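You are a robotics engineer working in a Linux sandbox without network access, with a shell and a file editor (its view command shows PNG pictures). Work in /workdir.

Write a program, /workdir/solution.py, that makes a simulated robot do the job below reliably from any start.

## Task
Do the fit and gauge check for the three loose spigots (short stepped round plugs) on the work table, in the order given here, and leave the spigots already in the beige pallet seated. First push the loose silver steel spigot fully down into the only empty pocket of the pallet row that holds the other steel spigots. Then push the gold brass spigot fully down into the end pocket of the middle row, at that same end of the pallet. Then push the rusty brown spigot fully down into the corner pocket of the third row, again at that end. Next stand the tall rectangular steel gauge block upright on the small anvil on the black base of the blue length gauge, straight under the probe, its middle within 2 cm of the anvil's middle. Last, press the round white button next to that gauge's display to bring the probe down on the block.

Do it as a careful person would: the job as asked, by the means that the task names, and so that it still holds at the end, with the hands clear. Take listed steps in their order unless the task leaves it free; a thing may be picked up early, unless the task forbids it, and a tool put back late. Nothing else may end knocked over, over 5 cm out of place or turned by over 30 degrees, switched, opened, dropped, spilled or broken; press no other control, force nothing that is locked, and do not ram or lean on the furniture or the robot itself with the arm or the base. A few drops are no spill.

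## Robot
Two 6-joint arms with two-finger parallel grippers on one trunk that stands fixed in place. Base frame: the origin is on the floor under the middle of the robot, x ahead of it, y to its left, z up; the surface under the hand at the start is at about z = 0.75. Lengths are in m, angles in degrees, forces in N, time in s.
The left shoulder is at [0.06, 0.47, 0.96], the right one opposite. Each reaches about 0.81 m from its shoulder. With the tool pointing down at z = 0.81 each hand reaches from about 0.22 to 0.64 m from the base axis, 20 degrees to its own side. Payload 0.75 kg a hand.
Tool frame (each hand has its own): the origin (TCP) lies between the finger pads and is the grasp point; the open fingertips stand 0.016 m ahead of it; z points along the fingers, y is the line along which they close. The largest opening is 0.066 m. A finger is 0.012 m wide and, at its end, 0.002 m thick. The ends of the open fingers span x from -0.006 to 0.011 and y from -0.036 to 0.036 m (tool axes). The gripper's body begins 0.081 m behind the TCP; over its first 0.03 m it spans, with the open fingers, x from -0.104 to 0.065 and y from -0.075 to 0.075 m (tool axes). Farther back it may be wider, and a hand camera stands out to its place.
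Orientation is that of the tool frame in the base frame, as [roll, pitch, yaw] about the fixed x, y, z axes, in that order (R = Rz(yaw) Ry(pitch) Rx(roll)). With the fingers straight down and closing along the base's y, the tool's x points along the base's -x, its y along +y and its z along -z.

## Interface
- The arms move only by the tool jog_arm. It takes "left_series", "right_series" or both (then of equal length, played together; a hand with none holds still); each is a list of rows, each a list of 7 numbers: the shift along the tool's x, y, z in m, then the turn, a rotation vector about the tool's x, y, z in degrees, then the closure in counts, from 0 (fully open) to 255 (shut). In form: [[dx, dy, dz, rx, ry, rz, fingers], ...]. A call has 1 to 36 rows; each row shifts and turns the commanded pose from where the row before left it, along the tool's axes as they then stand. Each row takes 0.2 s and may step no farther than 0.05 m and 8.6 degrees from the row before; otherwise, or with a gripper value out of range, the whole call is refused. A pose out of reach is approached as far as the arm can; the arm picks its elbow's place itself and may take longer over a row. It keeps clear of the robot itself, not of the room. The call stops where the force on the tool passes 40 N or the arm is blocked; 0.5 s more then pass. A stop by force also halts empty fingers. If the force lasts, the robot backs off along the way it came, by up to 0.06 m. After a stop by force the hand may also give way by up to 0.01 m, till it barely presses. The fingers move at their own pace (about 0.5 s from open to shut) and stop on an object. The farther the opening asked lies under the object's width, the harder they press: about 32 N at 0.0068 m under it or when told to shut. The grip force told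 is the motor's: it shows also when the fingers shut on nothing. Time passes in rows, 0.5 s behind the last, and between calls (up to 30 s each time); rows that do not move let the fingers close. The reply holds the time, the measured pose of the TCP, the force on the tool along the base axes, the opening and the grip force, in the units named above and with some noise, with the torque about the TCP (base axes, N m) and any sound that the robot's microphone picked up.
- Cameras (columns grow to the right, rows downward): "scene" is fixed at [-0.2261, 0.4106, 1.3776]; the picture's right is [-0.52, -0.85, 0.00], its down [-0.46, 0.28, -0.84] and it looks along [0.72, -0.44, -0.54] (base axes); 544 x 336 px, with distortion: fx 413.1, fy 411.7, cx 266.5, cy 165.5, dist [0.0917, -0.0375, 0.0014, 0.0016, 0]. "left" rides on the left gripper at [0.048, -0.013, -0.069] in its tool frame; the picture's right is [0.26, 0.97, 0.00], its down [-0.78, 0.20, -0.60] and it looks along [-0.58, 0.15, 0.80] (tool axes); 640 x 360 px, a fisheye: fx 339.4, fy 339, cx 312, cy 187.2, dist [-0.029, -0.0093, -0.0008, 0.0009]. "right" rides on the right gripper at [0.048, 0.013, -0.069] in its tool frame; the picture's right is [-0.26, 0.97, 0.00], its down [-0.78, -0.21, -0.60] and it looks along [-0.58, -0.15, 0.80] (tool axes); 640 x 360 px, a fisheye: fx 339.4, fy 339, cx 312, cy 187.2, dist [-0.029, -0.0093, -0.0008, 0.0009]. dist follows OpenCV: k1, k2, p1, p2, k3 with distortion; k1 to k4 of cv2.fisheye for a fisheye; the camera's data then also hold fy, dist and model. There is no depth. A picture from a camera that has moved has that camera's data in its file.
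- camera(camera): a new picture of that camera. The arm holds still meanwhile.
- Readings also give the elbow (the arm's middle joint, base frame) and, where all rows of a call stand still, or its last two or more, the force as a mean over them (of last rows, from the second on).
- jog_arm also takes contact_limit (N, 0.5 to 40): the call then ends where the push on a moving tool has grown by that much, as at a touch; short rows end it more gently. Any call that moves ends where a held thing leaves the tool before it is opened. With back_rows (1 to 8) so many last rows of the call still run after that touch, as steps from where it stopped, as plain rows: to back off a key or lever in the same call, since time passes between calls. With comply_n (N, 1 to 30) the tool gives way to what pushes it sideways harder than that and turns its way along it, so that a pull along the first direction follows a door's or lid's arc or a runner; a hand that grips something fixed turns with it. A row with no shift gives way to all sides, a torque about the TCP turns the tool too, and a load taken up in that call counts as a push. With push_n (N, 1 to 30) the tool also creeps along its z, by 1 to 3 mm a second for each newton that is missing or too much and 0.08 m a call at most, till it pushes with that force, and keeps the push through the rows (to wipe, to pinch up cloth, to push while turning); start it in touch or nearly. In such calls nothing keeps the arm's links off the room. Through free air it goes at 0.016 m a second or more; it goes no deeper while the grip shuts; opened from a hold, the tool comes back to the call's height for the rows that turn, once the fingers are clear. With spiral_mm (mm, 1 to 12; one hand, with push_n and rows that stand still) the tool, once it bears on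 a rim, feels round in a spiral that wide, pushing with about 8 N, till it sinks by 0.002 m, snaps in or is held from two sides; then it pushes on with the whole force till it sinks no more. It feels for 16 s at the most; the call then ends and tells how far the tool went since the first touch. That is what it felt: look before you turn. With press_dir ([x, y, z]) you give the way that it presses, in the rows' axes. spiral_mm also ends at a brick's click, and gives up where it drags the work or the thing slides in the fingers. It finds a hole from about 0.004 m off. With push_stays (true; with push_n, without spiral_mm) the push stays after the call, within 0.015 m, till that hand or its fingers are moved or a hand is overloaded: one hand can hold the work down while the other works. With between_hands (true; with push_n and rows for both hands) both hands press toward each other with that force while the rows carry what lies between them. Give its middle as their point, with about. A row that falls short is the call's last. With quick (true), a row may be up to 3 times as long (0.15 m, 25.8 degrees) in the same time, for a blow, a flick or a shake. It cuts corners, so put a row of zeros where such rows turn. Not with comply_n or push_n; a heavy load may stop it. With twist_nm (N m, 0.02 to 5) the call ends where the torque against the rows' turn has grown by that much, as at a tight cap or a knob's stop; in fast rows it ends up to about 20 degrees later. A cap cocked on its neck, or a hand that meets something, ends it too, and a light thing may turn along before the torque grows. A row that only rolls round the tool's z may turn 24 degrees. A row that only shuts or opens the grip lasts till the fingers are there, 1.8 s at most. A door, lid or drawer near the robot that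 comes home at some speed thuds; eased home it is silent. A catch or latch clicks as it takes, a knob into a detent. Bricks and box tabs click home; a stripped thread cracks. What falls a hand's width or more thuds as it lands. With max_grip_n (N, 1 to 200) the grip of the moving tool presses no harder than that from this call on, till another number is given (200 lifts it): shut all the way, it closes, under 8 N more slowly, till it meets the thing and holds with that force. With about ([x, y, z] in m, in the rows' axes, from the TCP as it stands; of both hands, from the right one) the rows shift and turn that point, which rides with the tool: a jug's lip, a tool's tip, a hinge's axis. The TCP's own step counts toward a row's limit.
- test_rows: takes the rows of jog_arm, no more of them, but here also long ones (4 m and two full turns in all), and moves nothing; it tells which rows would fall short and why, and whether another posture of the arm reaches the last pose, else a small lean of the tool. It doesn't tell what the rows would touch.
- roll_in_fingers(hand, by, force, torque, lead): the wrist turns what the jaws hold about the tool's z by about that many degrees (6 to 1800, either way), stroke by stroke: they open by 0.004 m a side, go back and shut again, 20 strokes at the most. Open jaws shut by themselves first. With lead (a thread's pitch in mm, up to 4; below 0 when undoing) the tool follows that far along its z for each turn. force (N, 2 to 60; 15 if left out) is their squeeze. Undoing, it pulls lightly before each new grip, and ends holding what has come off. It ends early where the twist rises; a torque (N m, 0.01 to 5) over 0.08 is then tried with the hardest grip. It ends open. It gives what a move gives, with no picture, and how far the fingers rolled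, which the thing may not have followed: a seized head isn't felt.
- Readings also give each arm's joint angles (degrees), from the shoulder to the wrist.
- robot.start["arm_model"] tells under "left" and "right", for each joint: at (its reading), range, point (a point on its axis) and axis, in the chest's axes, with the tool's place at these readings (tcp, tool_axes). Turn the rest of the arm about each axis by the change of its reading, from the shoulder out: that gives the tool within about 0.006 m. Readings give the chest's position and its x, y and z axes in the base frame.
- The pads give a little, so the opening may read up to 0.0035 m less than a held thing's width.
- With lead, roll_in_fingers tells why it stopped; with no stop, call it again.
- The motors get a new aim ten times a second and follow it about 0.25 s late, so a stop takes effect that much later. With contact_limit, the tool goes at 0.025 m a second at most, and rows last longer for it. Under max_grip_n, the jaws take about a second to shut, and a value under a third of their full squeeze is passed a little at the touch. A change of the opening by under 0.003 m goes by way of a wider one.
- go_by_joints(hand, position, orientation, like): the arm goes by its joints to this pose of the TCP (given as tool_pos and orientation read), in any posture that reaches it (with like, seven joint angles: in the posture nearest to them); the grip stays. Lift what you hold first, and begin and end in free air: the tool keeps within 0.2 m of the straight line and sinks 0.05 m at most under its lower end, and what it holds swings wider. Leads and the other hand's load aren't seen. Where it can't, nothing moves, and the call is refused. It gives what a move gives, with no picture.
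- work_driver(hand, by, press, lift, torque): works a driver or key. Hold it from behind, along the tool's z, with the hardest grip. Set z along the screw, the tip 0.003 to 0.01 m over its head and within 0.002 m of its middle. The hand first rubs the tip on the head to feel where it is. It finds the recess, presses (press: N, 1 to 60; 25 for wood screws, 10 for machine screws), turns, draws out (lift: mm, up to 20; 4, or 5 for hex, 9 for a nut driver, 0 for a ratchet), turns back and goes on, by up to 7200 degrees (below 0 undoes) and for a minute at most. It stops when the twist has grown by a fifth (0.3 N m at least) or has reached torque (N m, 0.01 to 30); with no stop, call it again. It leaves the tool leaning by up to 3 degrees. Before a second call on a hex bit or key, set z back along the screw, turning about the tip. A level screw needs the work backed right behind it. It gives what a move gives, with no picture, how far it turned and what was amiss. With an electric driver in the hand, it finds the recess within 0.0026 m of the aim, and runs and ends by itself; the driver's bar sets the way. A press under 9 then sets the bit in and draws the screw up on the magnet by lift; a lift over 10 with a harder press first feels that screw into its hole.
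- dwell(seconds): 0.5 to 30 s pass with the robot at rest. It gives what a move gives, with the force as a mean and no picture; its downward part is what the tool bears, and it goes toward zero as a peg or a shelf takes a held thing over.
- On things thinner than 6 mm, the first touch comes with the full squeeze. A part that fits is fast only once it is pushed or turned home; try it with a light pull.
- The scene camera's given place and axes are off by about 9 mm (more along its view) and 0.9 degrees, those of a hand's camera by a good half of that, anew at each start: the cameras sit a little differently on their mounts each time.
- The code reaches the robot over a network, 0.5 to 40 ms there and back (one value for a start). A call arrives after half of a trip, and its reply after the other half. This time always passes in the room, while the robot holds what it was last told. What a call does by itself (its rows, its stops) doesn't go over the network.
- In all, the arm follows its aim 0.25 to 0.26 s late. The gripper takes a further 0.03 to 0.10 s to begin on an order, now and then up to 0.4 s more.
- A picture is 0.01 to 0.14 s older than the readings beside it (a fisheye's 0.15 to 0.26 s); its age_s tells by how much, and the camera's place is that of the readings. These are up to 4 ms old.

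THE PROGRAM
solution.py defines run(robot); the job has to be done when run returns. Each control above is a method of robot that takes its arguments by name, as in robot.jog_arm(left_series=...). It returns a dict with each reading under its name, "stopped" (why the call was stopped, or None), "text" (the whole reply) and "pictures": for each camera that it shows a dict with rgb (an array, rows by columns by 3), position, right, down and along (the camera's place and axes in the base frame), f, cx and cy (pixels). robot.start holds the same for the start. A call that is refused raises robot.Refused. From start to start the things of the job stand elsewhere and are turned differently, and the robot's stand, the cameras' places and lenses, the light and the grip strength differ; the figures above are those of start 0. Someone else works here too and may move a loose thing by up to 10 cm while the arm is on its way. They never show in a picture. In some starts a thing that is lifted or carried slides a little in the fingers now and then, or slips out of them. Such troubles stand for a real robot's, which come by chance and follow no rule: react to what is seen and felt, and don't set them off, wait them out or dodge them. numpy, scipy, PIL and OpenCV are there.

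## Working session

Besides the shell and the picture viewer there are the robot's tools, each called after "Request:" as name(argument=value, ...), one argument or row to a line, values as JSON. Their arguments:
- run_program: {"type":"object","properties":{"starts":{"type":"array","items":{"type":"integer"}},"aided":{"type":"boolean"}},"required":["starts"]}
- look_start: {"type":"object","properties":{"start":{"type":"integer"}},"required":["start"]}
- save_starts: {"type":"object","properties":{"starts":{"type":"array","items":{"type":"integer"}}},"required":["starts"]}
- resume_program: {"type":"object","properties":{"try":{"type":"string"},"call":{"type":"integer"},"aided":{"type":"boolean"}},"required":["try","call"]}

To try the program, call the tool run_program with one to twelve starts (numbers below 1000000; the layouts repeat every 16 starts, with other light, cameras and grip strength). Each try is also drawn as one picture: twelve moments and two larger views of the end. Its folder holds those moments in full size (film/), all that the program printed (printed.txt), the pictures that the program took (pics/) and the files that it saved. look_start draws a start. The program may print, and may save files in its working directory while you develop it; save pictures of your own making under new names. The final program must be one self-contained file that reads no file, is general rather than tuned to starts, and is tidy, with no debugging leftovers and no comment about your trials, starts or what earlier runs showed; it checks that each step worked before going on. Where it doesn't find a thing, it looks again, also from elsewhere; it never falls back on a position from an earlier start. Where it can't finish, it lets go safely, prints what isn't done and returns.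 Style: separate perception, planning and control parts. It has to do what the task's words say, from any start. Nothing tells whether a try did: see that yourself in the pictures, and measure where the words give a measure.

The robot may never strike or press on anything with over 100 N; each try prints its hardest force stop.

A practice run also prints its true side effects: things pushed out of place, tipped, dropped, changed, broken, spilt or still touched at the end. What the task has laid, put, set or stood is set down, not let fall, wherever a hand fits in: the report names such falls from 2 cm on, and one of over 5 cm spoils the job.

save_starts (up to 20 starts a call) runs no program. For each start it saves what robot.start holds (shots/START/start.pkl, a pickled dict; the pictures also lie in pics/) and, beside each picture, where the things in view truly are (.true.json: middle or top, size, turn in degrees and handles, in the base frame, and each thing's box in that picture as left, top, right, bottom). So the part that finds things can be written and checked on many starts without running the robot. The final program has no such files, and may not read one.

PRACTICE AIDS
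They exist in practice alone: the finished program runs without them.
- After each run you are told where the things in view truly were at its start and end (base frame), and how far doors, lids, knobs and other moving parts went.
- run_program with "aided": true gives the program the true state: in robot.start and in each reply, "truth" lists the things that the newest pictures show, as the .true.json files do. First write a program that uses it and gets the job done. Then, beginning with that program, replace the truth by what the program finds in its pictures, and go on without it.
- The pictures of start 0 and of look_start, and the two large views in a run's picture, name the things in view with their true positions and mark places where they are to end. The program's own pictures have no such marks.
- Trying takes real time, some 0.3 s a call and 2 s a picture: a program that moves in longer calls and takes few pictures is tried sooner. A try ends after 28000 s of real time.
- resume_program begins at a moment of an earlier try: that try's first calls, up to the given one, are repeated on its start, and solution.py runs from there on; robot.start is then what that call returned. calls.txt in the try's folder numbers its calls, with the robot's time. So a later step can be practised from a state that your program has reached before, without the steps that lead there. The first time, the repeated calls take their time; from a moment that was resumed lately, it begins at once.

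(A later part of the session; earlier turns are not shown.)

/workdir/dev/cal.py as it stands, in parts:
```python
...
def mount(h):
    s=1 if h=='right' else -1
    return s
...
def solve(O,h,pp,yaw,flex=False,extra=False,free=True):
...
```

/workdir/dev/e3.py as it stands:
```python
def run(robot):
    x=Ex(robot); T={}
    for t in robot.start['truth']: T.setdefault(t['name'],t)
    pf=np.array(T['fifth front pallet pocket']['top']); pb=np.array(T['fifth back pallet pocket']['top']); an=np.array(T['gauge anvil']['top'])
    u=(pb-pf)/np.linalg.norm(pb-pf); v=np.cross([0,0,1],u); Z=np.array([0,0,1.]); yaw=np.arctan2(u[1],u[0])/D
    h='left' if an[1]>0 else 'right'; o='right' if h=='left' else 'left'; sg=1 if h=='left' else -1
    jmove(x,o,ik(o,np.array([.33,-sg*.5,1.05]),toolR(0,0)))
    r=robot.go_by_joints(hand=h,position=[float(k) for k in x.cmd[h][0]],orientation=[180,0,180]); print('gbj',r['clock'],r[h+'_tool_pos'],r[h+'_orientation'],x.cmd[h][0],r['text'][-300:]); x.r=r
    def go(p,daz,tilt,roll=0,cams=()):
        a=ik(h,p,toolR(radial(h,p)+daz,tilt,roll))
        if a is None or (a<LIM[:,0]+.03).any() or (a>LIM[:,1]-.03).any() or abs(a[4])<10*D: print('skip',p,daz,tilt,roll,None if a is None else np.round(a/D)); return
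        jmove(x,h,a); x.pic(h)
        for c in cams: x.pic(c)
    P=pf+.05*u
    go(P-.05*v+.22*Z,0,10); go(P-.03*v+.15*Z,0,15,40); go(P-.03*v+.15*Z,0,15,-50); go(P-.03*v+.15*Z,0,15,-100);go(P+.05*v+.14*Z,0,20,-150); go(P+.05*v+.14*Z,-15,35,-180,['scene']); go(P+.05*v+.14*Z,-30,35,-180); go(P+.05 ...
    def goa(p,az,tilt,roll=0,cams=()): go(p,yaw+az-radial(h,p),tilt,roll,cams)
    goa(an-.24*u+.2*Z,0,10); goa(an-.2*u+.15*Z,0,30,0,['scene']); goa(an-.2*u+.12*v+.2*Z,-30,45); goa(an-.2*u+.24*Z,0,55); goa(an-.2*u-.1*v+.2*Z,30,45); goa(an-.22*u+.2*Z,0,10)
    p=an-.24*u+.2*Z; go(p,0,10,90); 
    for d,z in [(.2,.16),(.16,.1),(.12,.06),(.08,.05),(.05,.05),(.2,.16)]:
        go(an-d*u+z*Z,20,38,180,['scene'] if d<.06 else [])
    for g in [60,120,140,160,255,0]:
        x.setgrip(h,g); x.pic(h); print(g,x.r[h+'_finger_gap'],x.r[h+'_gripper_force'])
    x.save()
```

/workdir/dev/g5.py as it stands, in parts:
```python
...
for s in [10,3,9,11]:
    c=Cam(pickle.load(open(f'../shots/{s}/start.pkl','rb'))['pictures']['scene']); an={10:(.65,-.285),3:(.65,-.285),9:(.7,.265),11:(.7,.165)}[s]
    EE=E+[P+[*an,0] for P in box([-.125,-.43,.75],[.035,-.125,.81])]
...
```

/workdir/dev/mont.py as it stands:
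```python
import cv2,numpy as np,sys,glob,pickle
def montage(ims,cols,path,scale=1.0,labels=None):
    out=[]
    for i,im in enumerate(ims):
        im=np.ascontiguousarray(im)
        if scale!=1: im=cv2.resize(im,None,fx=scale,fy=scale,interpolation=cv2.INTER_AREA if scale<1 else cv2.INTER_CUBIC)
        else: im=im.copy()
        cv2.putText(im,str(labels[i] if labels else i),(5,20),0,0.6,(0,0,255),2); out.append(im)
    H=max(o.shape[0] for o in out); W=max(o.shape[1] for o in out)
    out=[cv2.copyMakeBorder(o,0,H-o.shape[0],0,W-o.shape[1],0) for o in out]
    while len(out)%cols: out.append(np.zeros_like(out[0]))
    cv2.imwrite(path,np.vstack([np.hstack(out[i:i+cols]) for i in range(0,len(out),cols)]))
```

View /workdir/v/a.png

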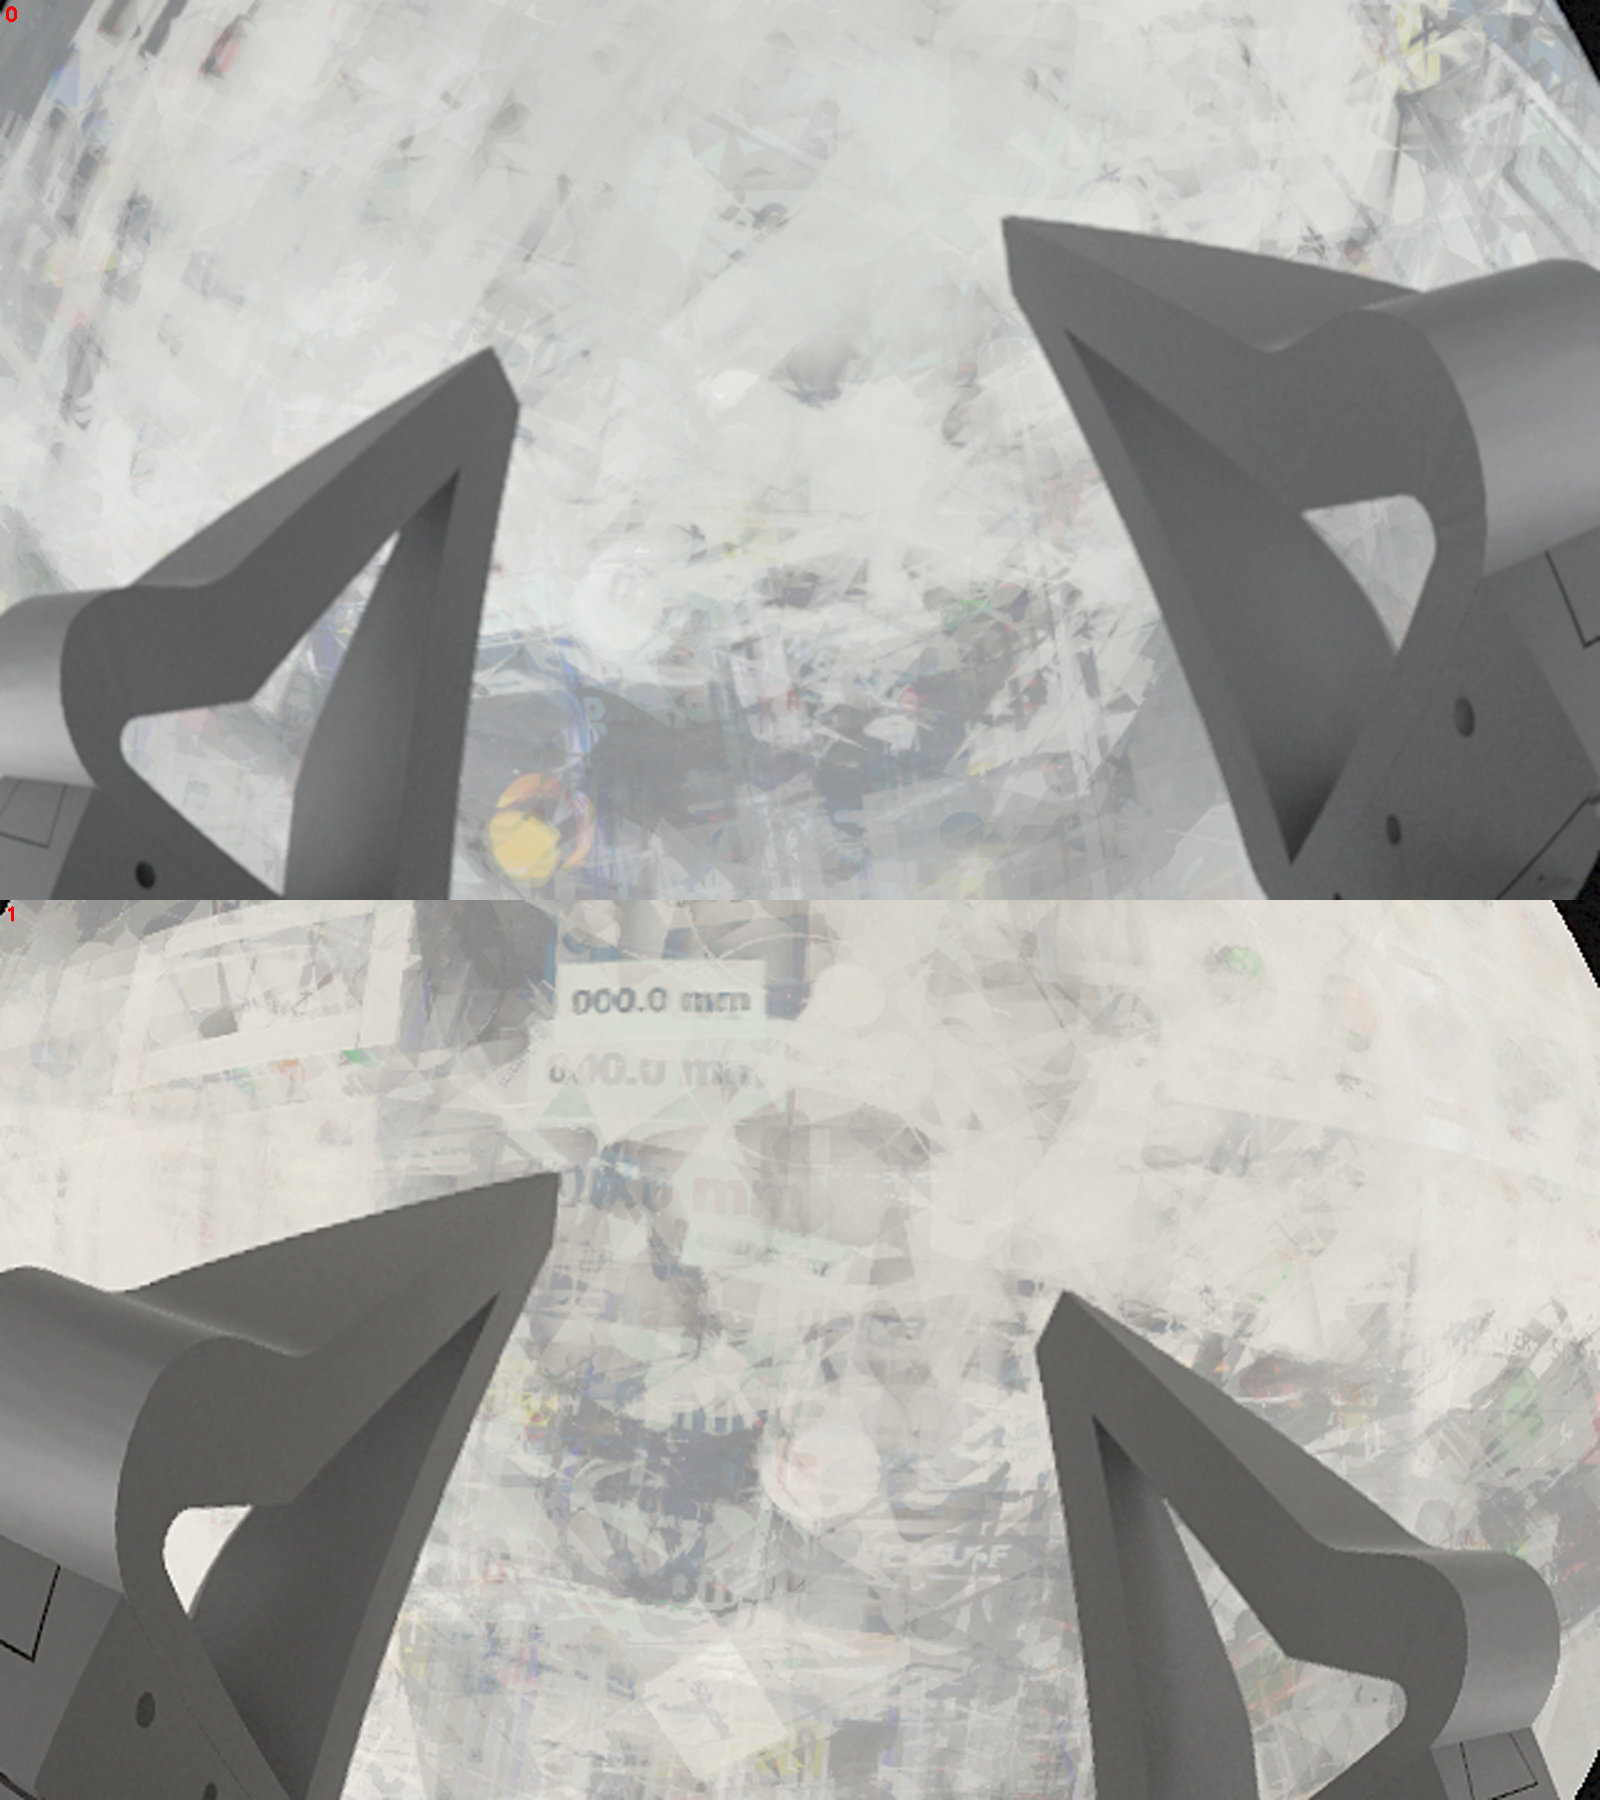

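```bash
mkdir -p /workdir/src && cd /workdir/src && cat > a_head.py <<'E'
"""Fit and gauge check: seat three spigots in the pallet, then measure the gauge block.

The file has five parts:
  geometry    poses and the dimensions of the things
  perception  finds outlines of known shapes in camera pictures
  estimation  keeps the places of the things and the arms' calibration up to date
  planning    kinematics, clearances, and the choice of grasps, viewpoints and paths
  control     moves the arms and runs the steps of the job, checking each one
Lengths are in metres and angles in radians, unless they are multiplied by DEG.
"""
import itertools
from collections import namedtuple

import cv2
import numpy as np
from scipy.spatial.transform import Rotation

# ======================================================================================
# Geometry
# ======================================================================================

DEG = np.pi / 180
UP = np.array([0.0, 0.0, 1.0])
HANDS = ("left", "right")
TABLE_Z = 0.75

# Every thing's own frame has its origin at its foot. The pallet's and the gauge's x axes
# point from their front to their back; the gauge's origin lies under the anvil.
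PALLET_HALF = np.array([0.145, 0.195])
PALLET_TOP = 0.030
POCKET_ROWS = (-0.100, -0.032, 0.062)
POCKET_COLUMNS = (-0.144, -0.072, 0.0, 0.072, 0.144)
POCKET_HALF = 0.023
POCKET_FLOOR = 0.0175

SPIGOTS = ("steel spigot", "brass spigot", "rusty spigot")
SPIGOT_HEIGHT = 0.030
BOSS_RADIUS = 0.0148
FLANGE_RADIUS = 0.020
FLANGE_HEIGHT = 0.006

BLOCK = "gauge block"
BLOCK_SIZE = np.array([0.035, 0.030, 0.050])
LABEL_HALF = (0.0122, 0.004)

ANVIL_TOP = 0.035
PANEL_TOP = 0.022
DISPLAY_CENTRE = (-0.094, 0.022)
DISPLAY_HALF = (0.0145, 0.0322)
BUTTON = np.array([-0.094, -0.035, 0.031])
BUTTON_RADIUS = 0.011

FINGERTIP = np.array([0.0025, 0.0, 0.016])
FULL_GAP = 0.066


def turn_z(angle):
    c, s = np.cos(angle), np.sin(angle)
    return np.array([[c, -s, 0.0], [s, c, 0.0], [0.0, 0.0, 1.0]])


def turn_y(angle):
    c, s = np.cos(angle), np.sin(angle)
    return np.array([[c, 0.0, s], [0.0, 1.0, 0.0], [-s, 0.0, c]])


def turn_by(vector):
    return cv2.Rodrigues(np.asarray(vector, float))[0]


def turn_vector(matrix):
    return Rotation.from_matrix(matrix).as_rotvec()


def wrapped(angle):
    return (angle + np.pi) % (2 * np.pi) - np.pi


def unit(vectors):
    return vectors / (np.linalg.norm(vectors, axis=-1, keepdims=True) + 1e-12)


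class Pose:
    """A rigid placement: a * b chains two of them and pose(points) maps points."""

    def __init__(self, p=(0.0, 0.0, 0.0), R=None):
        self.p = np.array(p, float)
        self.R = np.eye(3) if R is None else R

    @staticmethod
    def standing(x, y, yaw, z=TABLE_Z):
        return Pose((x, y, z), turn_z(yaw))

    def __mul__(self, other):
        return Pose(self(other.p), self.R @ other.R)

    def __call__(self, points):
        return np.asarray(points, float) @ self.R.T + self.p

    def local(self, points):
        return (np.asarray(points, float) - self.p) @ self.R

    def inverse(self):
        return Pose(-self.p @ self.R, self.R.T)

    def shifted(self, shift):
        return Pose(self.p + shift, self.R)

    def stepped(self, step):
        """The pose after a shift and a turn (six numbers) along its own axes."""
        return Pose(self(step[:3]), self.R @ turn_by(step[3:]))

    def step_to(self, other):
        return np.r_[self.local(other.p), turn_vector(self.R.T @ other.R)]

    @property
    def yaw(self):
        return np.arctan2(self.R[1, 0], self.R[0, 0])

    @property
    def lean(self):
        return np.arccos(np.clip(self.R[2, 2], -1, 1))


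def spread(xy, z, lean, yaw):
    """Covariance of a pose step from its standard deviations."""
    return np.diag(np.square([xy, xy, z, lean, lean, yaw]))


def apart(a, b):
    """Level distance between two points."""
    return float(np.hypot(a[0] - b[0], a[1] - b[1]))


E
cat > b_perception.py <<'E'
# ======================================================================================
# Perception
# ======================================================================================
# An outline is an array with one row for each edge point: its place (3), its tangent (3)
# and its polarity: +1 where the side left of the tangent is the brighter one, -1 where
# it is the darker one, 0 where either may be.

Fit = namedtuple("Fit", "pose cov score seen")


def line_edge(a, b, step, polarity=0):
    a, b = np.array(a, float), np.array(b, float)
    count = max(2, round(np.linalg.norm(b - a) / step))
    along = (np.arange(count)[:, None] + 0.5) / count
    return np.c_[a + along * (b - a), np.tile(unit(b - a), (count, 1)), np.full(count, polarity)]


def circle_edge(centre, radius, count, polarity=0):
    angle = np.arange(count) * 2 * np.pi / count
    c, s, zero = np.cos(angle), np.sin(angle), np.zeros(count)
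    return np.c_[centre + radius * np.c_[c, s, zero], -s, c, zero, zero + polarity]


def rectangle_edge(centre, half, z, step, polarity=0, corner=0.0):
    """The straight parts of a level rectangle with rounded corners, anticlockwise."""
    a, b, c = half[0], half[1], corner
    sides = [(a, c - b, a, b - c), (a - c, b, c - a, b), (-a, b - c, -a, c - b), (c - a, -b, a - c, -b)]
    x, y = centre
    return np.vstack([line_edge((x + s[0], y + s[1], z), (x + s[2], y + s[3], z), step, polarity)
                      for s in sides])


def pallet_edges():
    edges = [rectangle_edge((0, 0), PALLET_HALF, PALLET_TOP, 0.007, 1, 0.004)]
    for pocket in itertools.product(POCKET_ROWS, POCKET_COLUMNS):
        edges.append(rectangle_edge(pocket, (POCKET_HALF,) * 2, PALLET_TOP, 0.005, -1, 0.005))
    edges = np.vstack(edges)
    to_column = np.abs(edges[:, 1, None] - POCKET_COLUMNS).min(1)
    return edges[(edges[:, 0] < POCKET_ROWS[2] + 0.02) | (to_column > 0.016)]


PALLET_EDGES = pallet_edges()
GAUGE_EDGES = np.vstack([rectangle_edge(DISPLAY_CENTRE, DISPLAY_HALF, PANEL_TOP, 0.003, 1, 0.001),
                         circle_edge(BUTTON, BUTTON_RADIUS, 28, 1)])


def pallet_outline(eye):
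    return PALLET_EDGES


def gauge_outline(eye):
    return GAUGE_EDGES


def spigot_outline(eye):
    """The edges of a spigot that an eye, given in the spigot's frame, can see."""
    distance, bearing = np.hypot(eye[0], eye[1]), np.arctan2(eye[1], eye[0])

    def rim(radius, z, count, open_to_eye):
        edge = circle_edge(z * UP, radius, count)
        return edge if open_to_eye else edge[edge[:, :2] @ eye[:2] > 1.1 * radius ** 2]

    flange = rim(FLANGE_RADIUS, FLANGE_HEIGHT, 36, eye[2] > FLANGE_HEIGHT)
    if eye[2] > FLANGE_HEIGHT:
        reach = min(1.0, (SPIGOT_HEIGHT - FLANGE_HEIGHT) / (eye[2] - FLANGE_HEIGHT))
        sight = flange[:, :2] + np.linspace(0, reach, 8)[:, None, None] * (eye[:2] - flange[:, :2])
        flange = flange[np.linalg.norm(sight, axis=2).min(0) > BOSS_RADIUS + 0.001]
    edges = [rim(BOSS_RADIUS, SPIGOT_HEIGHT, 36, eye[2] > SPIGOT_HEIGHT), flange,
             rim(FLANGE_RADIUS, 0.0, 24, eye[2] < 0)]
    if distance > 2 * BOSS_RADIUS:
        for side in (-1, 1):
            foot = turn_z(bearing + side * np.arccos(BOSS_RADIUS / distance))[:, 0] * BOSS_RADIUS
            edges.append(line_edge(foot + 0.008 * UP, foot + 0.028 * UP, 0.004))
    return np.vstack(edges)


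def block_outline(eye):
    """The edges of the gauge block that an eye, given in the block's frame, can see."""
    half = BLOCK_SIZE / 2
    middle = half[2] * UP
    edges = []
    for axis, signs in itertools.product(range(3), itertools.product((-1, 1), repeat=2)):
        others = [k for k in range(3) if k != axis]
        if any(sign * (eye - middle)[k] > half[k] + 0.004 for k, sign in zip(others, signs)):
            centre, along = middle.copy(), np.eye(3)[axis] * (half[axis] - 0.002)
            centre[others] += half[others] * signs
            edges.append(line_edge(centre - along, centre + along, 0.005 if axis == 2 else 0.003))
    if eye[2] > BLOCK_SIZE[2] + 0.02:
        edges.append(rectangle_edge((0, 0), LABEL_HALF, BLOCK_SIZE[2], 0.003, 1, 0.0005))
    return np.vstack(edges)


def outline_of(name):
    return block_outline if name == BLOCK else spigot_outline


FINGER_SHAPE = [0.005, 0.25, 0.25, 0.002, 0.4]


def finger_point(gap, side, across, outer, back):
    """A point of a finger in the tool frame, `back` behind its tip."""
    tip_half, far_slope, near_slope, tip_thick, thick_slope = FINGER_SHAPE
    return FINGERTIP + [across * (tip_half + (near_slope if across > 0 else far_slope) * back),
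                        side * (gap / 2 + outer * (tip_thick + thick_slope * back)), -back]


def finger_edges(gap):
    """The fingers' silhouette as the hand's camera sees it, in the tool frame."""
    edges = []
    for side in (-1, 1):
        for a, b, step in (((1, 1, 0.028), (1, 1, 0.002), 0.002), ((0.7, 0, 0), (-0.7, 0, 0), 0.0007),
                           ((-1, 0, 0.002), (-1, 0, 0.040), 0.002)):
            edges.append(line_edge(finger_point(gap, side, *a), finger_point(gap, side, *b), step, -side))
    return np.vstack(edges)


def edge_field(image):
    """For each pixel the direction of the brightness gradient (2) and the doubled direction of
    the colour gradient (2), as vectors that shrink to nothing where the edge is faint."""
    level = image.mean(2, keepdims=True) + 40
    gx, gy = (cv2.Sobel(image, cv2.CV_32F, *order) / (8 * level) for order in ((1, 0), (0, 1)))
    faint = 0.012 ** 2
    bx, by = gx.mean(2), gy.mean(2)
    signed = np.sqrt(bx * bx + by * by + faint)
    xx, yy, xy = (gx * gx).mean(2), (gy * gy).mean(2), (gx * gy).mean(2)
    unsigned = xx + yy + faint
    return np.dstack([bx / signed, by / signed, (xx - yy) / unsigned, 2 * xy / unsigned])


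def expected_field(normals, polarity):
    """What edge_field holds on perfect edges with these normals."""
    x, y = normals.T
    free = polarity == 0
    return np.c_[x * polarity, y * polarity, (x * x - y * y) * free, 2 * x * y * free]


def sample(image, uv):
    grid = np.asarray(uv, np.float32).reshape(-1, uv.shape[-2], 2)
    values = cv2.remap(image, grid, None, cv2.INTER_LINEAR, borderMode=cv2.BORDER_REPLICATE)
    return values.reshape(uv.shape[:-1] + image.shape[2:])


class View:
    """A picture with its lens, its camera's pose and a mask of the pixels that show the room."""

    def __init__(self, picture):
        self.rgb = cv2.GaussianBlur(np.asarray(picture["rgb"], np.float32), (0, 0), 0.7)
        self.field = edge_field(self.rgb)
        u, _, vt = np.linalg.svd(np.array([picture[k] for k in ("right", "down", "along")], float).T)
        self.pose = Pose(picture["position"], u @ vt)
        self.focal = np.array([picture["f"], picture.get("fy", picture["f"])], float)
        self.centre = np.array([picture["cx"], picture["cy"]], float)
        self.dist = np.r_[picture.get("dist", []), np.zeros(5)]
        self.fisheye = picture.get("model") == "fisheye"
        self.free = np.zeros(self.rgb.shape[:2], np.float32)
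        self.free[3:-3, 3:-3] = 1

    def pixels(self, points):
        """Pixels of points that are given in the camera's frame."""
        k, xy, z = self.dist, points[..., :2], points[..., 2:]
        off_axis = np.linalg.norm(xy, axis=-1, keepdims=True) + 1e-12
        angle = np.arctan2(off_axis, z)
        if self.fisheye:
            a2 = np.minimum(angle, 1.4) ** 2
            flat = xy / off_axis * angle * (1 + a2 * (k[0] + a2 * (k[1] + a2 * (k[2] + a2 * k[3]))))
        else:
            flat = xy / off_axis * np.tan(np.minimum(angle, 1.4))
            r2 = np.minimum((flat ** 2).sum(-1, keepdims=True), 1.5)
            skew = k[[3, 2]]
            flat = flat * (1 + r2 * (k[0] + r2 * (k[1] + r2 * k[4])) + 2 * (flat @ skew)[..., None]) + r2 * skew
        return flat * self.focal + self.centre

    def project(self, points):
        return self.pixels(self.pose.local(points))

    def shows(self, points):
        return sample(self.free, self.project(np.atleast_2d(points))) > 0.99

    def hide(self, points, margin):
        """Masks the convex hull of these points."""
        hull = cv2.convexHull(np.round(np.clip(self.project(points), -2000, 2000)).astype(np.int32))
        cv2.fillConvexPoly(self.free, hull, 0)
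        cv2.polylines(self.free, [hull], True, 0, 2 * margin + 1)

    def hide_fingers(self, tool, gap):
        for side in (-1, 1):
            for backs in ((0, 0.015, 0.032), (0.032, 0.045, 0.06, 0.075)):
                corners = itertools.product((-1, 1), (0, 1), backs)
                self.hide(tool([finger_point(gap, side, *corner) for corner in corners]), 5)

    def edge_pixels(self, pose, edges):
        """Pixels and picture normals (left of the tangent) of an outline at a pose."""
        uv = self.project(pose(edges[:, :3]))
        tangent = unit(self.project(pose(edges[:, :3] + 1e-4 * edges[:, 3:6])) - uv)
        return uv, np.c_[tangent[:, 1], -tangent[:, 0]]

    def plan(self, z, corner, shape, cell):
        """The picture laid onto the level plane at z, and its mask: columns run along x."""
        x, y = np.meshgrid(*((np.arange(2 * n) - 0.5) * cell / 2 + c for n, c in zip(shape, corner)))
        uv = self.project(np.dstack([x, y, np.full_like(x, z)]))
        image, free = (cv2.resize(sample(layer, uv), tuple(shape), interpolation=cv2.INTER_AREA)
                       for layer in (self.rgb, self.free))
        return image, cv2.erode((free > 0.99).astype(np.float32), np.ones((3, 3)))


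def nearest_edges(view, uv, normals, polarity, reach):
    """For each point the offset along its normal to the likeliest edge, and whether it has one."""
    steps = np.arange(-reach - 1.5, reach + 1.6, 0.5)
    track = uv[:, None] + steps[None, :, None] * normals[:, None]
    profile = sample(view.rgb, track)
    rise = profile[:, 4:] - profile[:, :-4]
    rise = np.where(polarity[:, None] == 0, np.sqrt((rise ** 2).mean(2)), polarity[:, None] * rise.mean(2))
    grey = profile.mean(2)
    contrast = np.maximum(rise, 0) / (grey[:, 2:-2] + 40)
    before, here, after = rise[:, :-2], rise[:, 1:-1], rise[:, 2:]
    offsets, contrast = steps[3:-3], contrast[:, 1:-1]
    usable = (here >= before) & (here > after) & (sample(view.free, track[:, 3:-3]) > 0.99)
    merit = usable * contrast / (contrast + 0.1) * np.exp(-0.5 * (offsets / reach) ** 2)
    best = np.arange(len(uv)), merit.argmax(1)
    bend = np.minimum(before[best] - 2 * here[best] + after[best], -1e-6)
    return offsets[best[1]] + 0.25 * (before[best] - after[best]) / bend, usable[best] & (contrast[best] > 0.025)


def agreement(view, outline, pose):
    """How well the picture's edges follow an outline (1 at best), and the share of it in view."""
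    edges = outline(pose.local(view.pose.p))
    uv, normals = view.edge_pixels(pose, edges)
    shown = sample(view.free, uv) > 0.99
    match = (sample(view.field, uv) * expected_field(normals, edges[:, 6])).sum(1)
    return float(match[shown].sum() / max(shown.sum(), 12)), float(shown.mean())


def fit_outline(view, outline, guess, cov, reaches):
    """Pulls an outline onto the picture's edges, searching ever fewer pixels away from it."""
    prior, pose = np.linalg.inv(cov), guess
    for reach in reaches:
        edges = outline(pose.local(view.pose.p))
        uv, normals = view.edge_pixels(pose, edges)
        offsets, found = nearest_edges(view, uv, normals, edges[:, 6], reach)
        found &= sample(view.free, uv) > 0.99
        target = (uv * normals).sum(1) + offsets
        noise = max(0.4, reach / 4)
        for _ in range(4):
            points = pose(edges[:, :3])
            nudged = points + 1e-5 * np.vstack([np.zeros(3), pose.R.T])[:, None]
            across = (view.project(nudged) * normals).sum(2)
            slope = (across[1:] - across[0]).T / 1e-5
            jacobian = np.c_[slope, np.cross(edges[:, :3], slope)]
            error = target - across[0]
            weighted = jacobian.T * found / (noise * (1 + (error / noise) ** 2 / 2)) ** 2
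            information = weighted @ jacobian + prior
            pose = pose.stepped(np.linalg.solve(information, weighted @ error + prior @ pose.step_to(guess)))
    return Fit(pose, np.linalg.inv(information), *agreement(view, outline, pose))


def search(view, edges, area, cell, yaws, count, level=TABLE_Z):
    """Poses within an area (two corners) at which level edges best match the view from above."""
    pad = int(np.linalg.norm(edges[:, :2], axis=1).max() / cell) + 2
    shape = np.ceil((np.array(area[1]) - area[0]) / cell).astype(int) + 2 * pad + 1
    image, free = view.plan(level + edges[:, 2].mean(), np.array(area[0]) - pad * cell, shape, cell)
    field = cv2.GaussianBlur(edge_field(cv2.GaussianBlur(image, (0, 0), 0.6)) * free[..., None], (0, 0), 0.6)
    scores = []
    for yaw in yaws:
        turn = turn_z(yaw).T
        column, row = np.round((edges[:, :3] @ turn)[:, :2] / cell).astype(int).T + pad
        pattern = np.zeros((2 * pad + 1, 2 * pad + 1, 4), np.float32)
        np.add.at(pattern, (row, column), expected_field(np.cross(UP, edges[:, 3:6] @ turn)[:, :2], edges[:, 6]))
        scores.append(cv2.matchTemplate(field, pattern, cv2.TM_CCORR) / len(edges))
    best, which = np.max(scores, 0), np.argmax(scores, 0)
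    rows, columns = np.nonzero((best == cv2.dilate(best, np.ones((7, 7)))) & (best > 0.06))
    order = np.argsort(-best[rows, columns])[:count]
    return [Pose.standing(area[0][0] + c * cell, area[0][1] + r * cell, yaws[which[r, c]], level)
            for r, c in zip(rows[order], columns[order])]


def around(point, radius):
    return np.asarray(point[:2]) - radius, np.asarray(point[:2]) + radius


E
cat > /workdir/build.sh <<'E'
#!/bin/bash
cd /workdir && cat src/[a-z]_*.py > dev/lib.py
E
chmod +x /workdir/build.sh; /workdir/build.sh; cd /workdir/dev; cat > dv.py <<'E'
from lib import *
import pickle, json, time, glob
from mont import montage
def bgr(v,g=.7): return np.clip((v.rgb[:,:,::-1]/255.)**g*255,0,255).astype(np.uint8)
def show(v,items,S=2,mask=True,im=None):
    im=bgr(v)
    if mask: im[...,2]=np.where(v.free<.5,np.minimum(im[...,2].astype(int)+40,255),im[...,2])
    im=cv2.resize(im,None,fx=S,fy=S,interpolation=cv2.INTER_CUBIC)
    for o,pose,*rest in items:
        col=rest[0] if rest else (0,255,0)
        uv=v.project(pose(o(pose.local(v.pose.p))[:,:3]))
        for u in uv:
            if abs(u).max()<3000: cv2.circle(im,tuple(np.round(((u+.5)*S-.5)*8).astype(int).tolist()),6,col,-1,cv2.LINE_AA,3)
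        if len(rest)>1: cv2.putText(im,rest[1],tuple(int(k) for k in np.clip(uv.min(0)*S,0,3000)),0,.45,(0,255,255),1)
    return im
def rpose(r,h): return Pose(r[h+'_tool_pos'],Rotation.from_euler('xyz',r[h+'_orientation'],degrees=True).as_matrix())
def logpics(path): return [l for l in pickle.load(open(path,'rb')) if 'pic' in l]
def start(s): return pickle.load(open(f'../shots/{s}/start.pkl','rb'))
def truth(s):
    T={}
    for f in sorted(glob.glob(f'../shots/{s}/pics/*.true.json')):
        for t in json.load(open(f))['things']:
            if t['name']=='steel spigot' and t['centre'][2]>.775: continue
            T.setdefault(t['name'],t)
    a=np.array(T['fifth front pallet pocket']['top']); b=np.array(T['fifth back pallet pocket']['top']); yaw=np.arctan2(*(b-a)[[1,0]])
    c=a-turn_z(yaw)@[-.1,-.144,0]; out={'pallet':Pose.standing(c[0],c[1],yaw)}
    g=T['gauge anvil']; out['gauge']=Pose.standing(*g['top'][:2],(g['yaw']+90)*DEG)
    for n in SPIGOTS+(BLOCK,): out[n]=Pose.standing(*T[n]['centre'][:2],T[n]['yaw']*DEG)
    return out
E
cat > q.py <<'E'
from dv import *
import lib
X=pickle.load(open('X.pkl','rb'))
ims=[]
for path,h in [('../runs/006_start10/log.pkl','right'),('../runs/006_start11/log.pkl','left'),('../runs/004_start0/log.pkl','left')]:
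    P=[l for l in logpics(path) if l['hand']==h and l['r'][h+'_finger_gap']>.064][:8]
    pic=dict(P[0]['pic']); pic['rgb']=np.mean([l['pic']['rgb'] for l in P],0)
    v=View(pic); tool=rpose(P[0]['r'],h); mount=tool.inverse()*v.pose
    x=X[path]; E=finger_edges(.066); o=lambda eye:E
    f=fit_outline(v,o,tool,spread(.005,.006,.01,.01),(30,20,14,9,6,4,3,2))
    m=f.pose.inverse()*v.pose
    print(h,f.score,'dp',np.round((m.p-mount.p)*1e3,1),'drot',np.round(turn_vector(m.R@mount.R.T)/DEG,2),'pallet-based',np.round(x[6:9]*1e3,1),np.round(x[9:12]/DEG,2),np.round(np.sqrt(np.diag(f.cov))[:3]*1e3,2))
    v.hide_fingers(f.pose,.066)
    ims.append(show(v,[(o,f.pose),(o,tool,(255,0,0))]))
montage(ims,1,'../v/a.png')
E
python3 q.py
```

```text
right 0.7107265541504865 dp [-0.6  6.4 -4.8] drot [ 1.33 -0.95  0.58] pallet-based [ -0.4   2.3 -10.1] [-0.32 -0.04 -1.4 ] [0.08 0.12 0.23]
left 0.7424495510412824 dp [ 5.5 -8.8 -4. ] drot [-1.41 -0.66 -0.58] pallet-based [ 6.1 -3.9 -7.6] [ 0.54 -0.17  0.06] [0.06 0.09 0.17]
left 0.7152812832451155 dp [-2.5 -1.2  2.6] drot [-1.44  0.26  0.05] pallet-based [-2.1  1.8  2.2] [-0.16 -0.14  1.15] [0.05 0.09 0.1 ]
```

View /workdir/v/a.png

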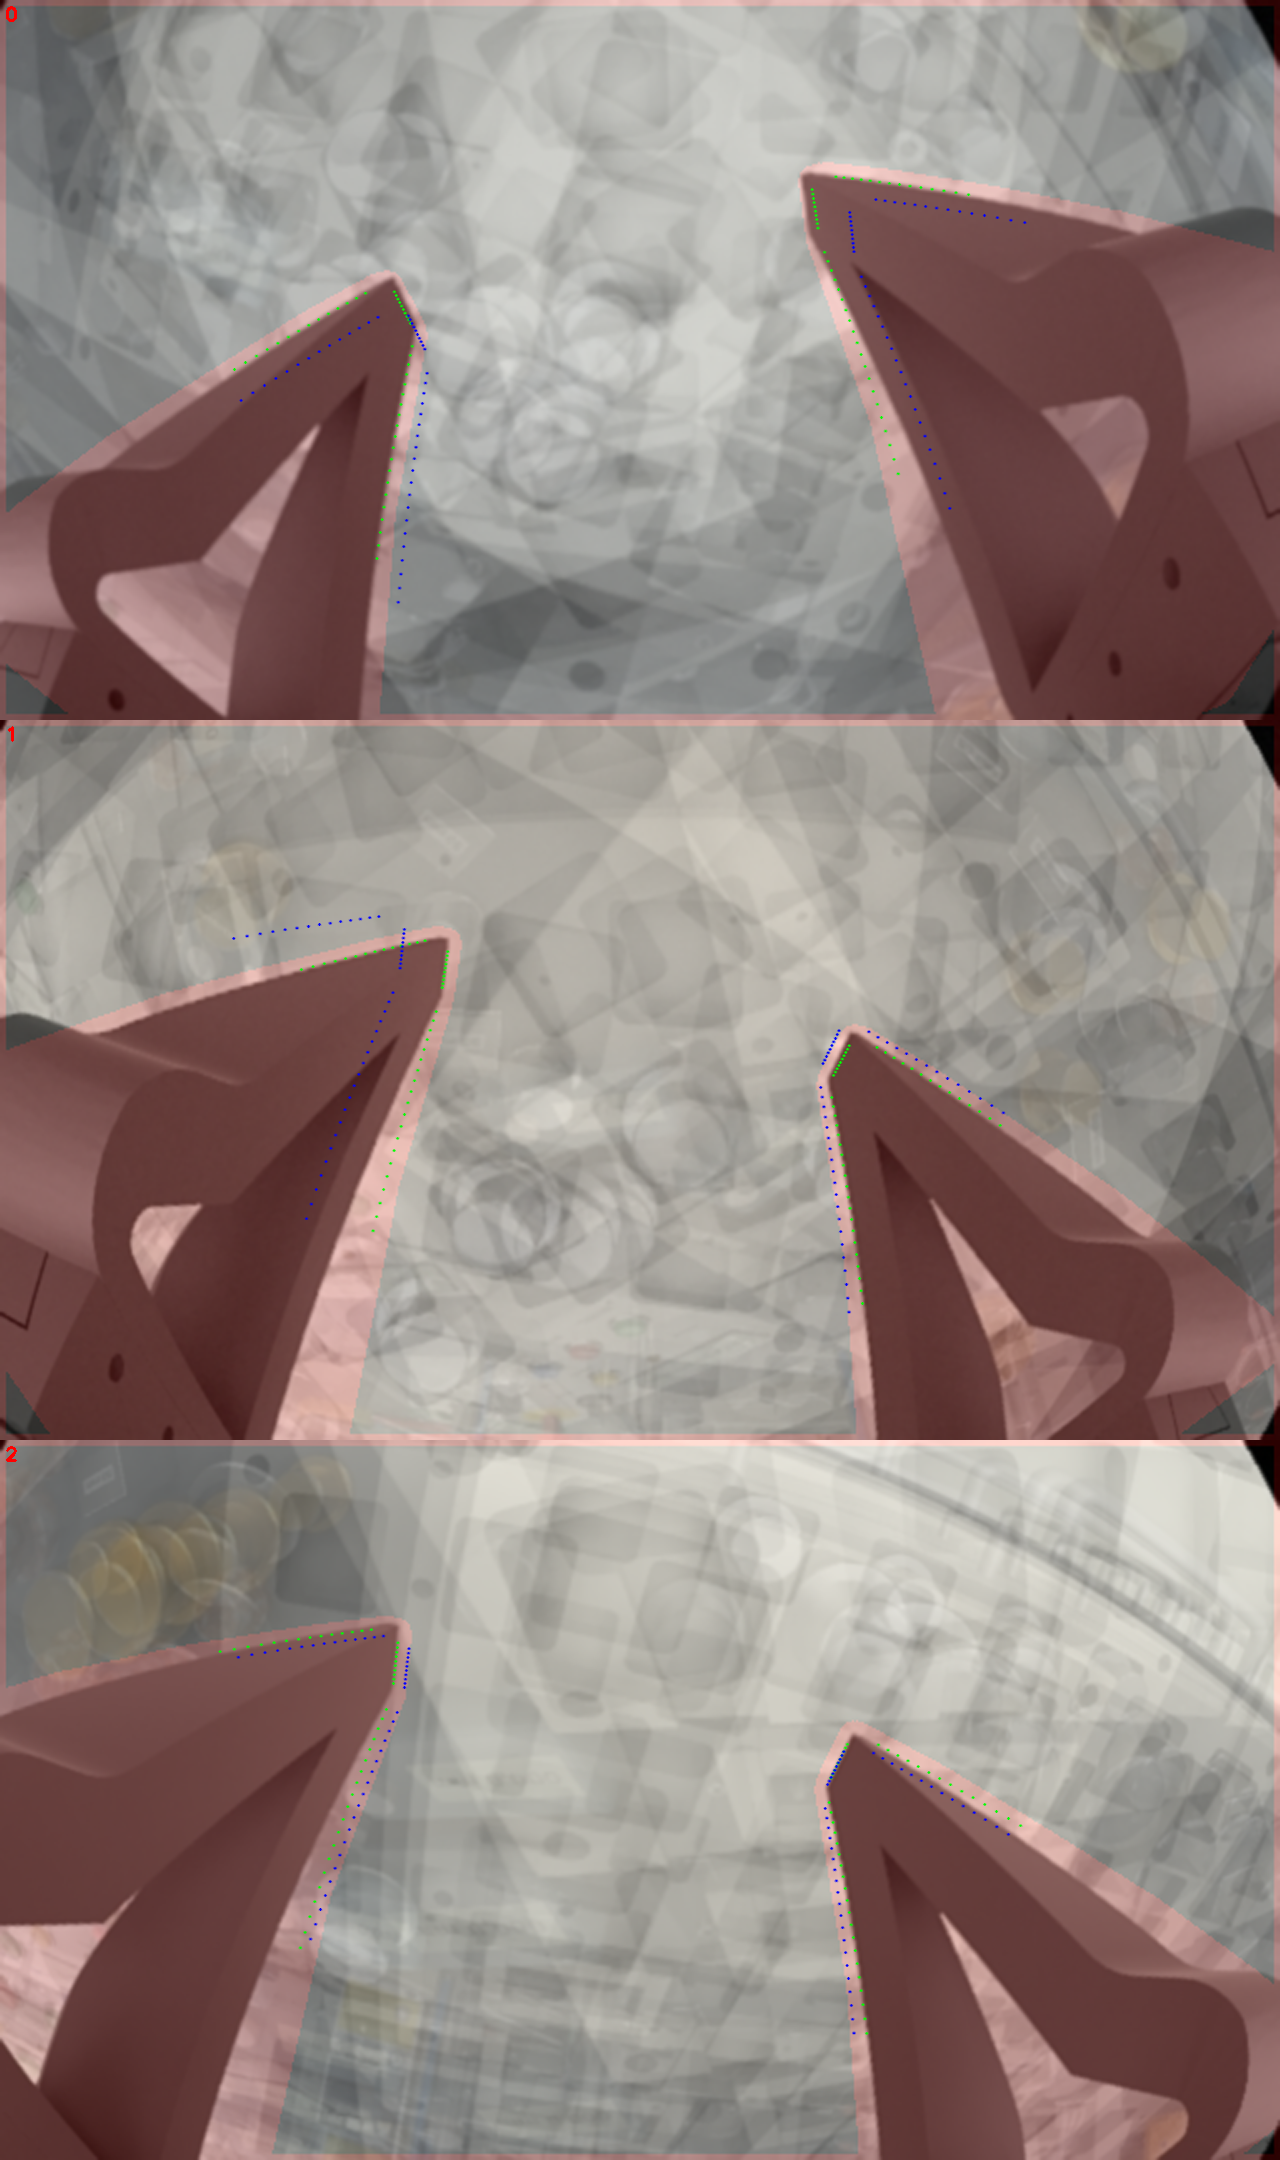

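```bash
cd /workdir/dev; cat > fshape.py <<'E'
from dv import *
from scipy.optimize import least_squares
X=pickle.load(open('X.pkl','rb'))
def edges(gap,q):
    # q: near tip x,y ; near slope x,y ; tip half ; far slope x,y
    E=[]
    for s in (-1,1):
        P=lambda x,y,b: FINGERTIP+[x,s*(gap/2+y),-b]
        near=lambda b:P(q[0]+q[2]*b,q[1]+q[3]*b,b); far=lambda b:P(-q[4]-q[5]*b,q[7]+q[6]*b,b)
        a=np.linspace(.028,.002,14); E.append(np.c_[[near(b) for b in a],np.tile(unit(near(0)-near(1)),(14,1)),[-s]*14])
        a=np.linspace(.0035,-.0035,10); E.append(np.c_[[P(x,q[7],0) for x in a],np.tile([-1,0,0],(10,1)),[-s]*10])
        a=np.linspace(.002,.04,19); E.append(np.c_[[far(b) for b in a],np.tile(unit(far(1)-far(0)),(19,1)),[-s]*19])
    return np.vstack(E)
q=np.array([.005,.002,.25,.4,.005,.25,.08,0]); S=[]
for path,h in [('../runs/006_start10/log.pkl','right'),('../runs/006_start11/log.pkl','left'),('../runs/004_start0/log.pkl','left')]:
    A=[l for l in logpics(path) if l['hand']==h]; P=[l for l in A if l['r'][h+'_finger_gap']>.064][:8]
    pic=dict(P[0]['pic']); pic['rgb']=np.mean([l['pic']['rgb'] for l in P],0)
    v=View(pic); tool=rpose(P[0]['r'],h); v.pose=tool.inverse()*v.pose; V=[(v,.066)]
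    for l in A:
        g=l['r'][h+'_finger_gap']
        if .01<g<.06: w=View(l['pic']); w.pose=v.pose; V.append((w,g))
    E=edges(.066,q); f=fit_outline(v,lambda e:E,Pose(),spread(.005,.006,.01,.01),(30,20,14,9,6,4,3,2))
    S.append([V,Pose().step_to(f.pose),h,X[path]])
for reach in (8,6,4,3,2,2):
    T=[]
    for V,x,h,_ in S:
        for v,g in V:
            E=edges(g,q); uv,n=v.edge_pixels(Pose().stepped(x),E); o,ok=nearest_edges(v,uv,n,E[:,6],reach); T.append((n,(uv*n).sum(1)+o,ok))
    def res(z):
        out=[];k=0
        for i,(V,_,_,_) in enumerate(S):
            x=z[8+6*i:14+6*i]
            for v,g in V:
                n,t,ok=T[k];k+=1; out.append(ok*((v.project(Pose().stepped(x)(edges(g,z[:8])[:,:3]))*n).sum(1)-t)/.3)
            out.append(x/np.r_[[.005]*3,[.005]*3])
        return np.concatenate(out+[[(z[0]-z[4])/.0001]])
    r=least_squares(res,np.r_[q,np.concatenate([s[1] for s in S])],loss='cauchy',f_scale=reach/2,x_scale=np.r_[.001,.001,.1,.1,.001,.1,.1,.001,[.002,.002,.002,.01,.01,.01]*3]); q=r.x[:8]
    for i,s in enumerate(S): s[1]=r.x[8+6*i:14+6*i]
    print(reach,np.round(q,4),np.median(abs(r.fun))*.3)
ims=[]
for V,x,h,xx in S:
    m=Pose().stepped(x).inverse()*V[0][0].pose; mount=V[0][0].pose
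    print(h,'dp',np.round((m.p-mount.p)*1e3,1),'drot',np.round(turn_vector(m.R@mount.R.T)/DEG,2),'pallet-based',np.round(xx[6:9]*1e3,1),np.round(xx[9:12]/DEG,2))
    for v,g in V[::2]:
        E=edges(g,q); ims.append(show(v,[(lambda e:E,Pose().stepped(x))],S=1.5))
montage(ims[:6],2,'../v/a.png')
E
python3 fshape.py
```

```text
8 [ 0.0049  0.0021  0.2047  0.4329  0.0049  0.3537  0.098  -0.    ] 0.1554741617562172
6 [ 4.900e-03  2.200e-03  2.015e-01  4.388e-01  4.900e-03  3.634e-01
  1.013e-01 -1.000e-04] 0.14019628902843806
4 [ 4.900e-03  2.100e-03  1.989e-01  4.432e-01  4.900e-03  3.679e-01
  1.032e-01 -1.000e-04] 0.11619800851383388
3 [ 4.900e-03  2.100e-03  1.981e-01  4.446e-01  4.900e-03  3.705e-01
  1.042e-01 -2.000e-04] 0.10477200659198616
2 [ 4.900e-03  2.100e-03  1.975e-01  4.460e-01  4.900e-03  3.713e-01
  1.047e-01 -2.000e-04] 0.10445281831504973
2 [ 4.900e-03  2.100e-03  1.973e-01  4.465e-01  4.900e-03  3.714e-01
  1.047e-01 -2.000e-04] 0.10051743096016709
right dp [-1.1  4.1 -9.6] drot [-0.21 -0.04 -0.03] pallet-based [ -0.4   2.3 -10.1] [-0.32 -0.04 -1.4 ]
left dp [ 5.1 -4.2 -6.5] drot [0.34 0.04 0.78] pallet-based [ 6.1 -3.9 -7.6] [ 0.54 -0.17  0.06]
left dp [-2.6  0.4  2.8] drot [-0.46 -0.02 -0.07] pallet-based [-2.1  1.8  2.2] [-0.16 -0.14  1.15]
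```

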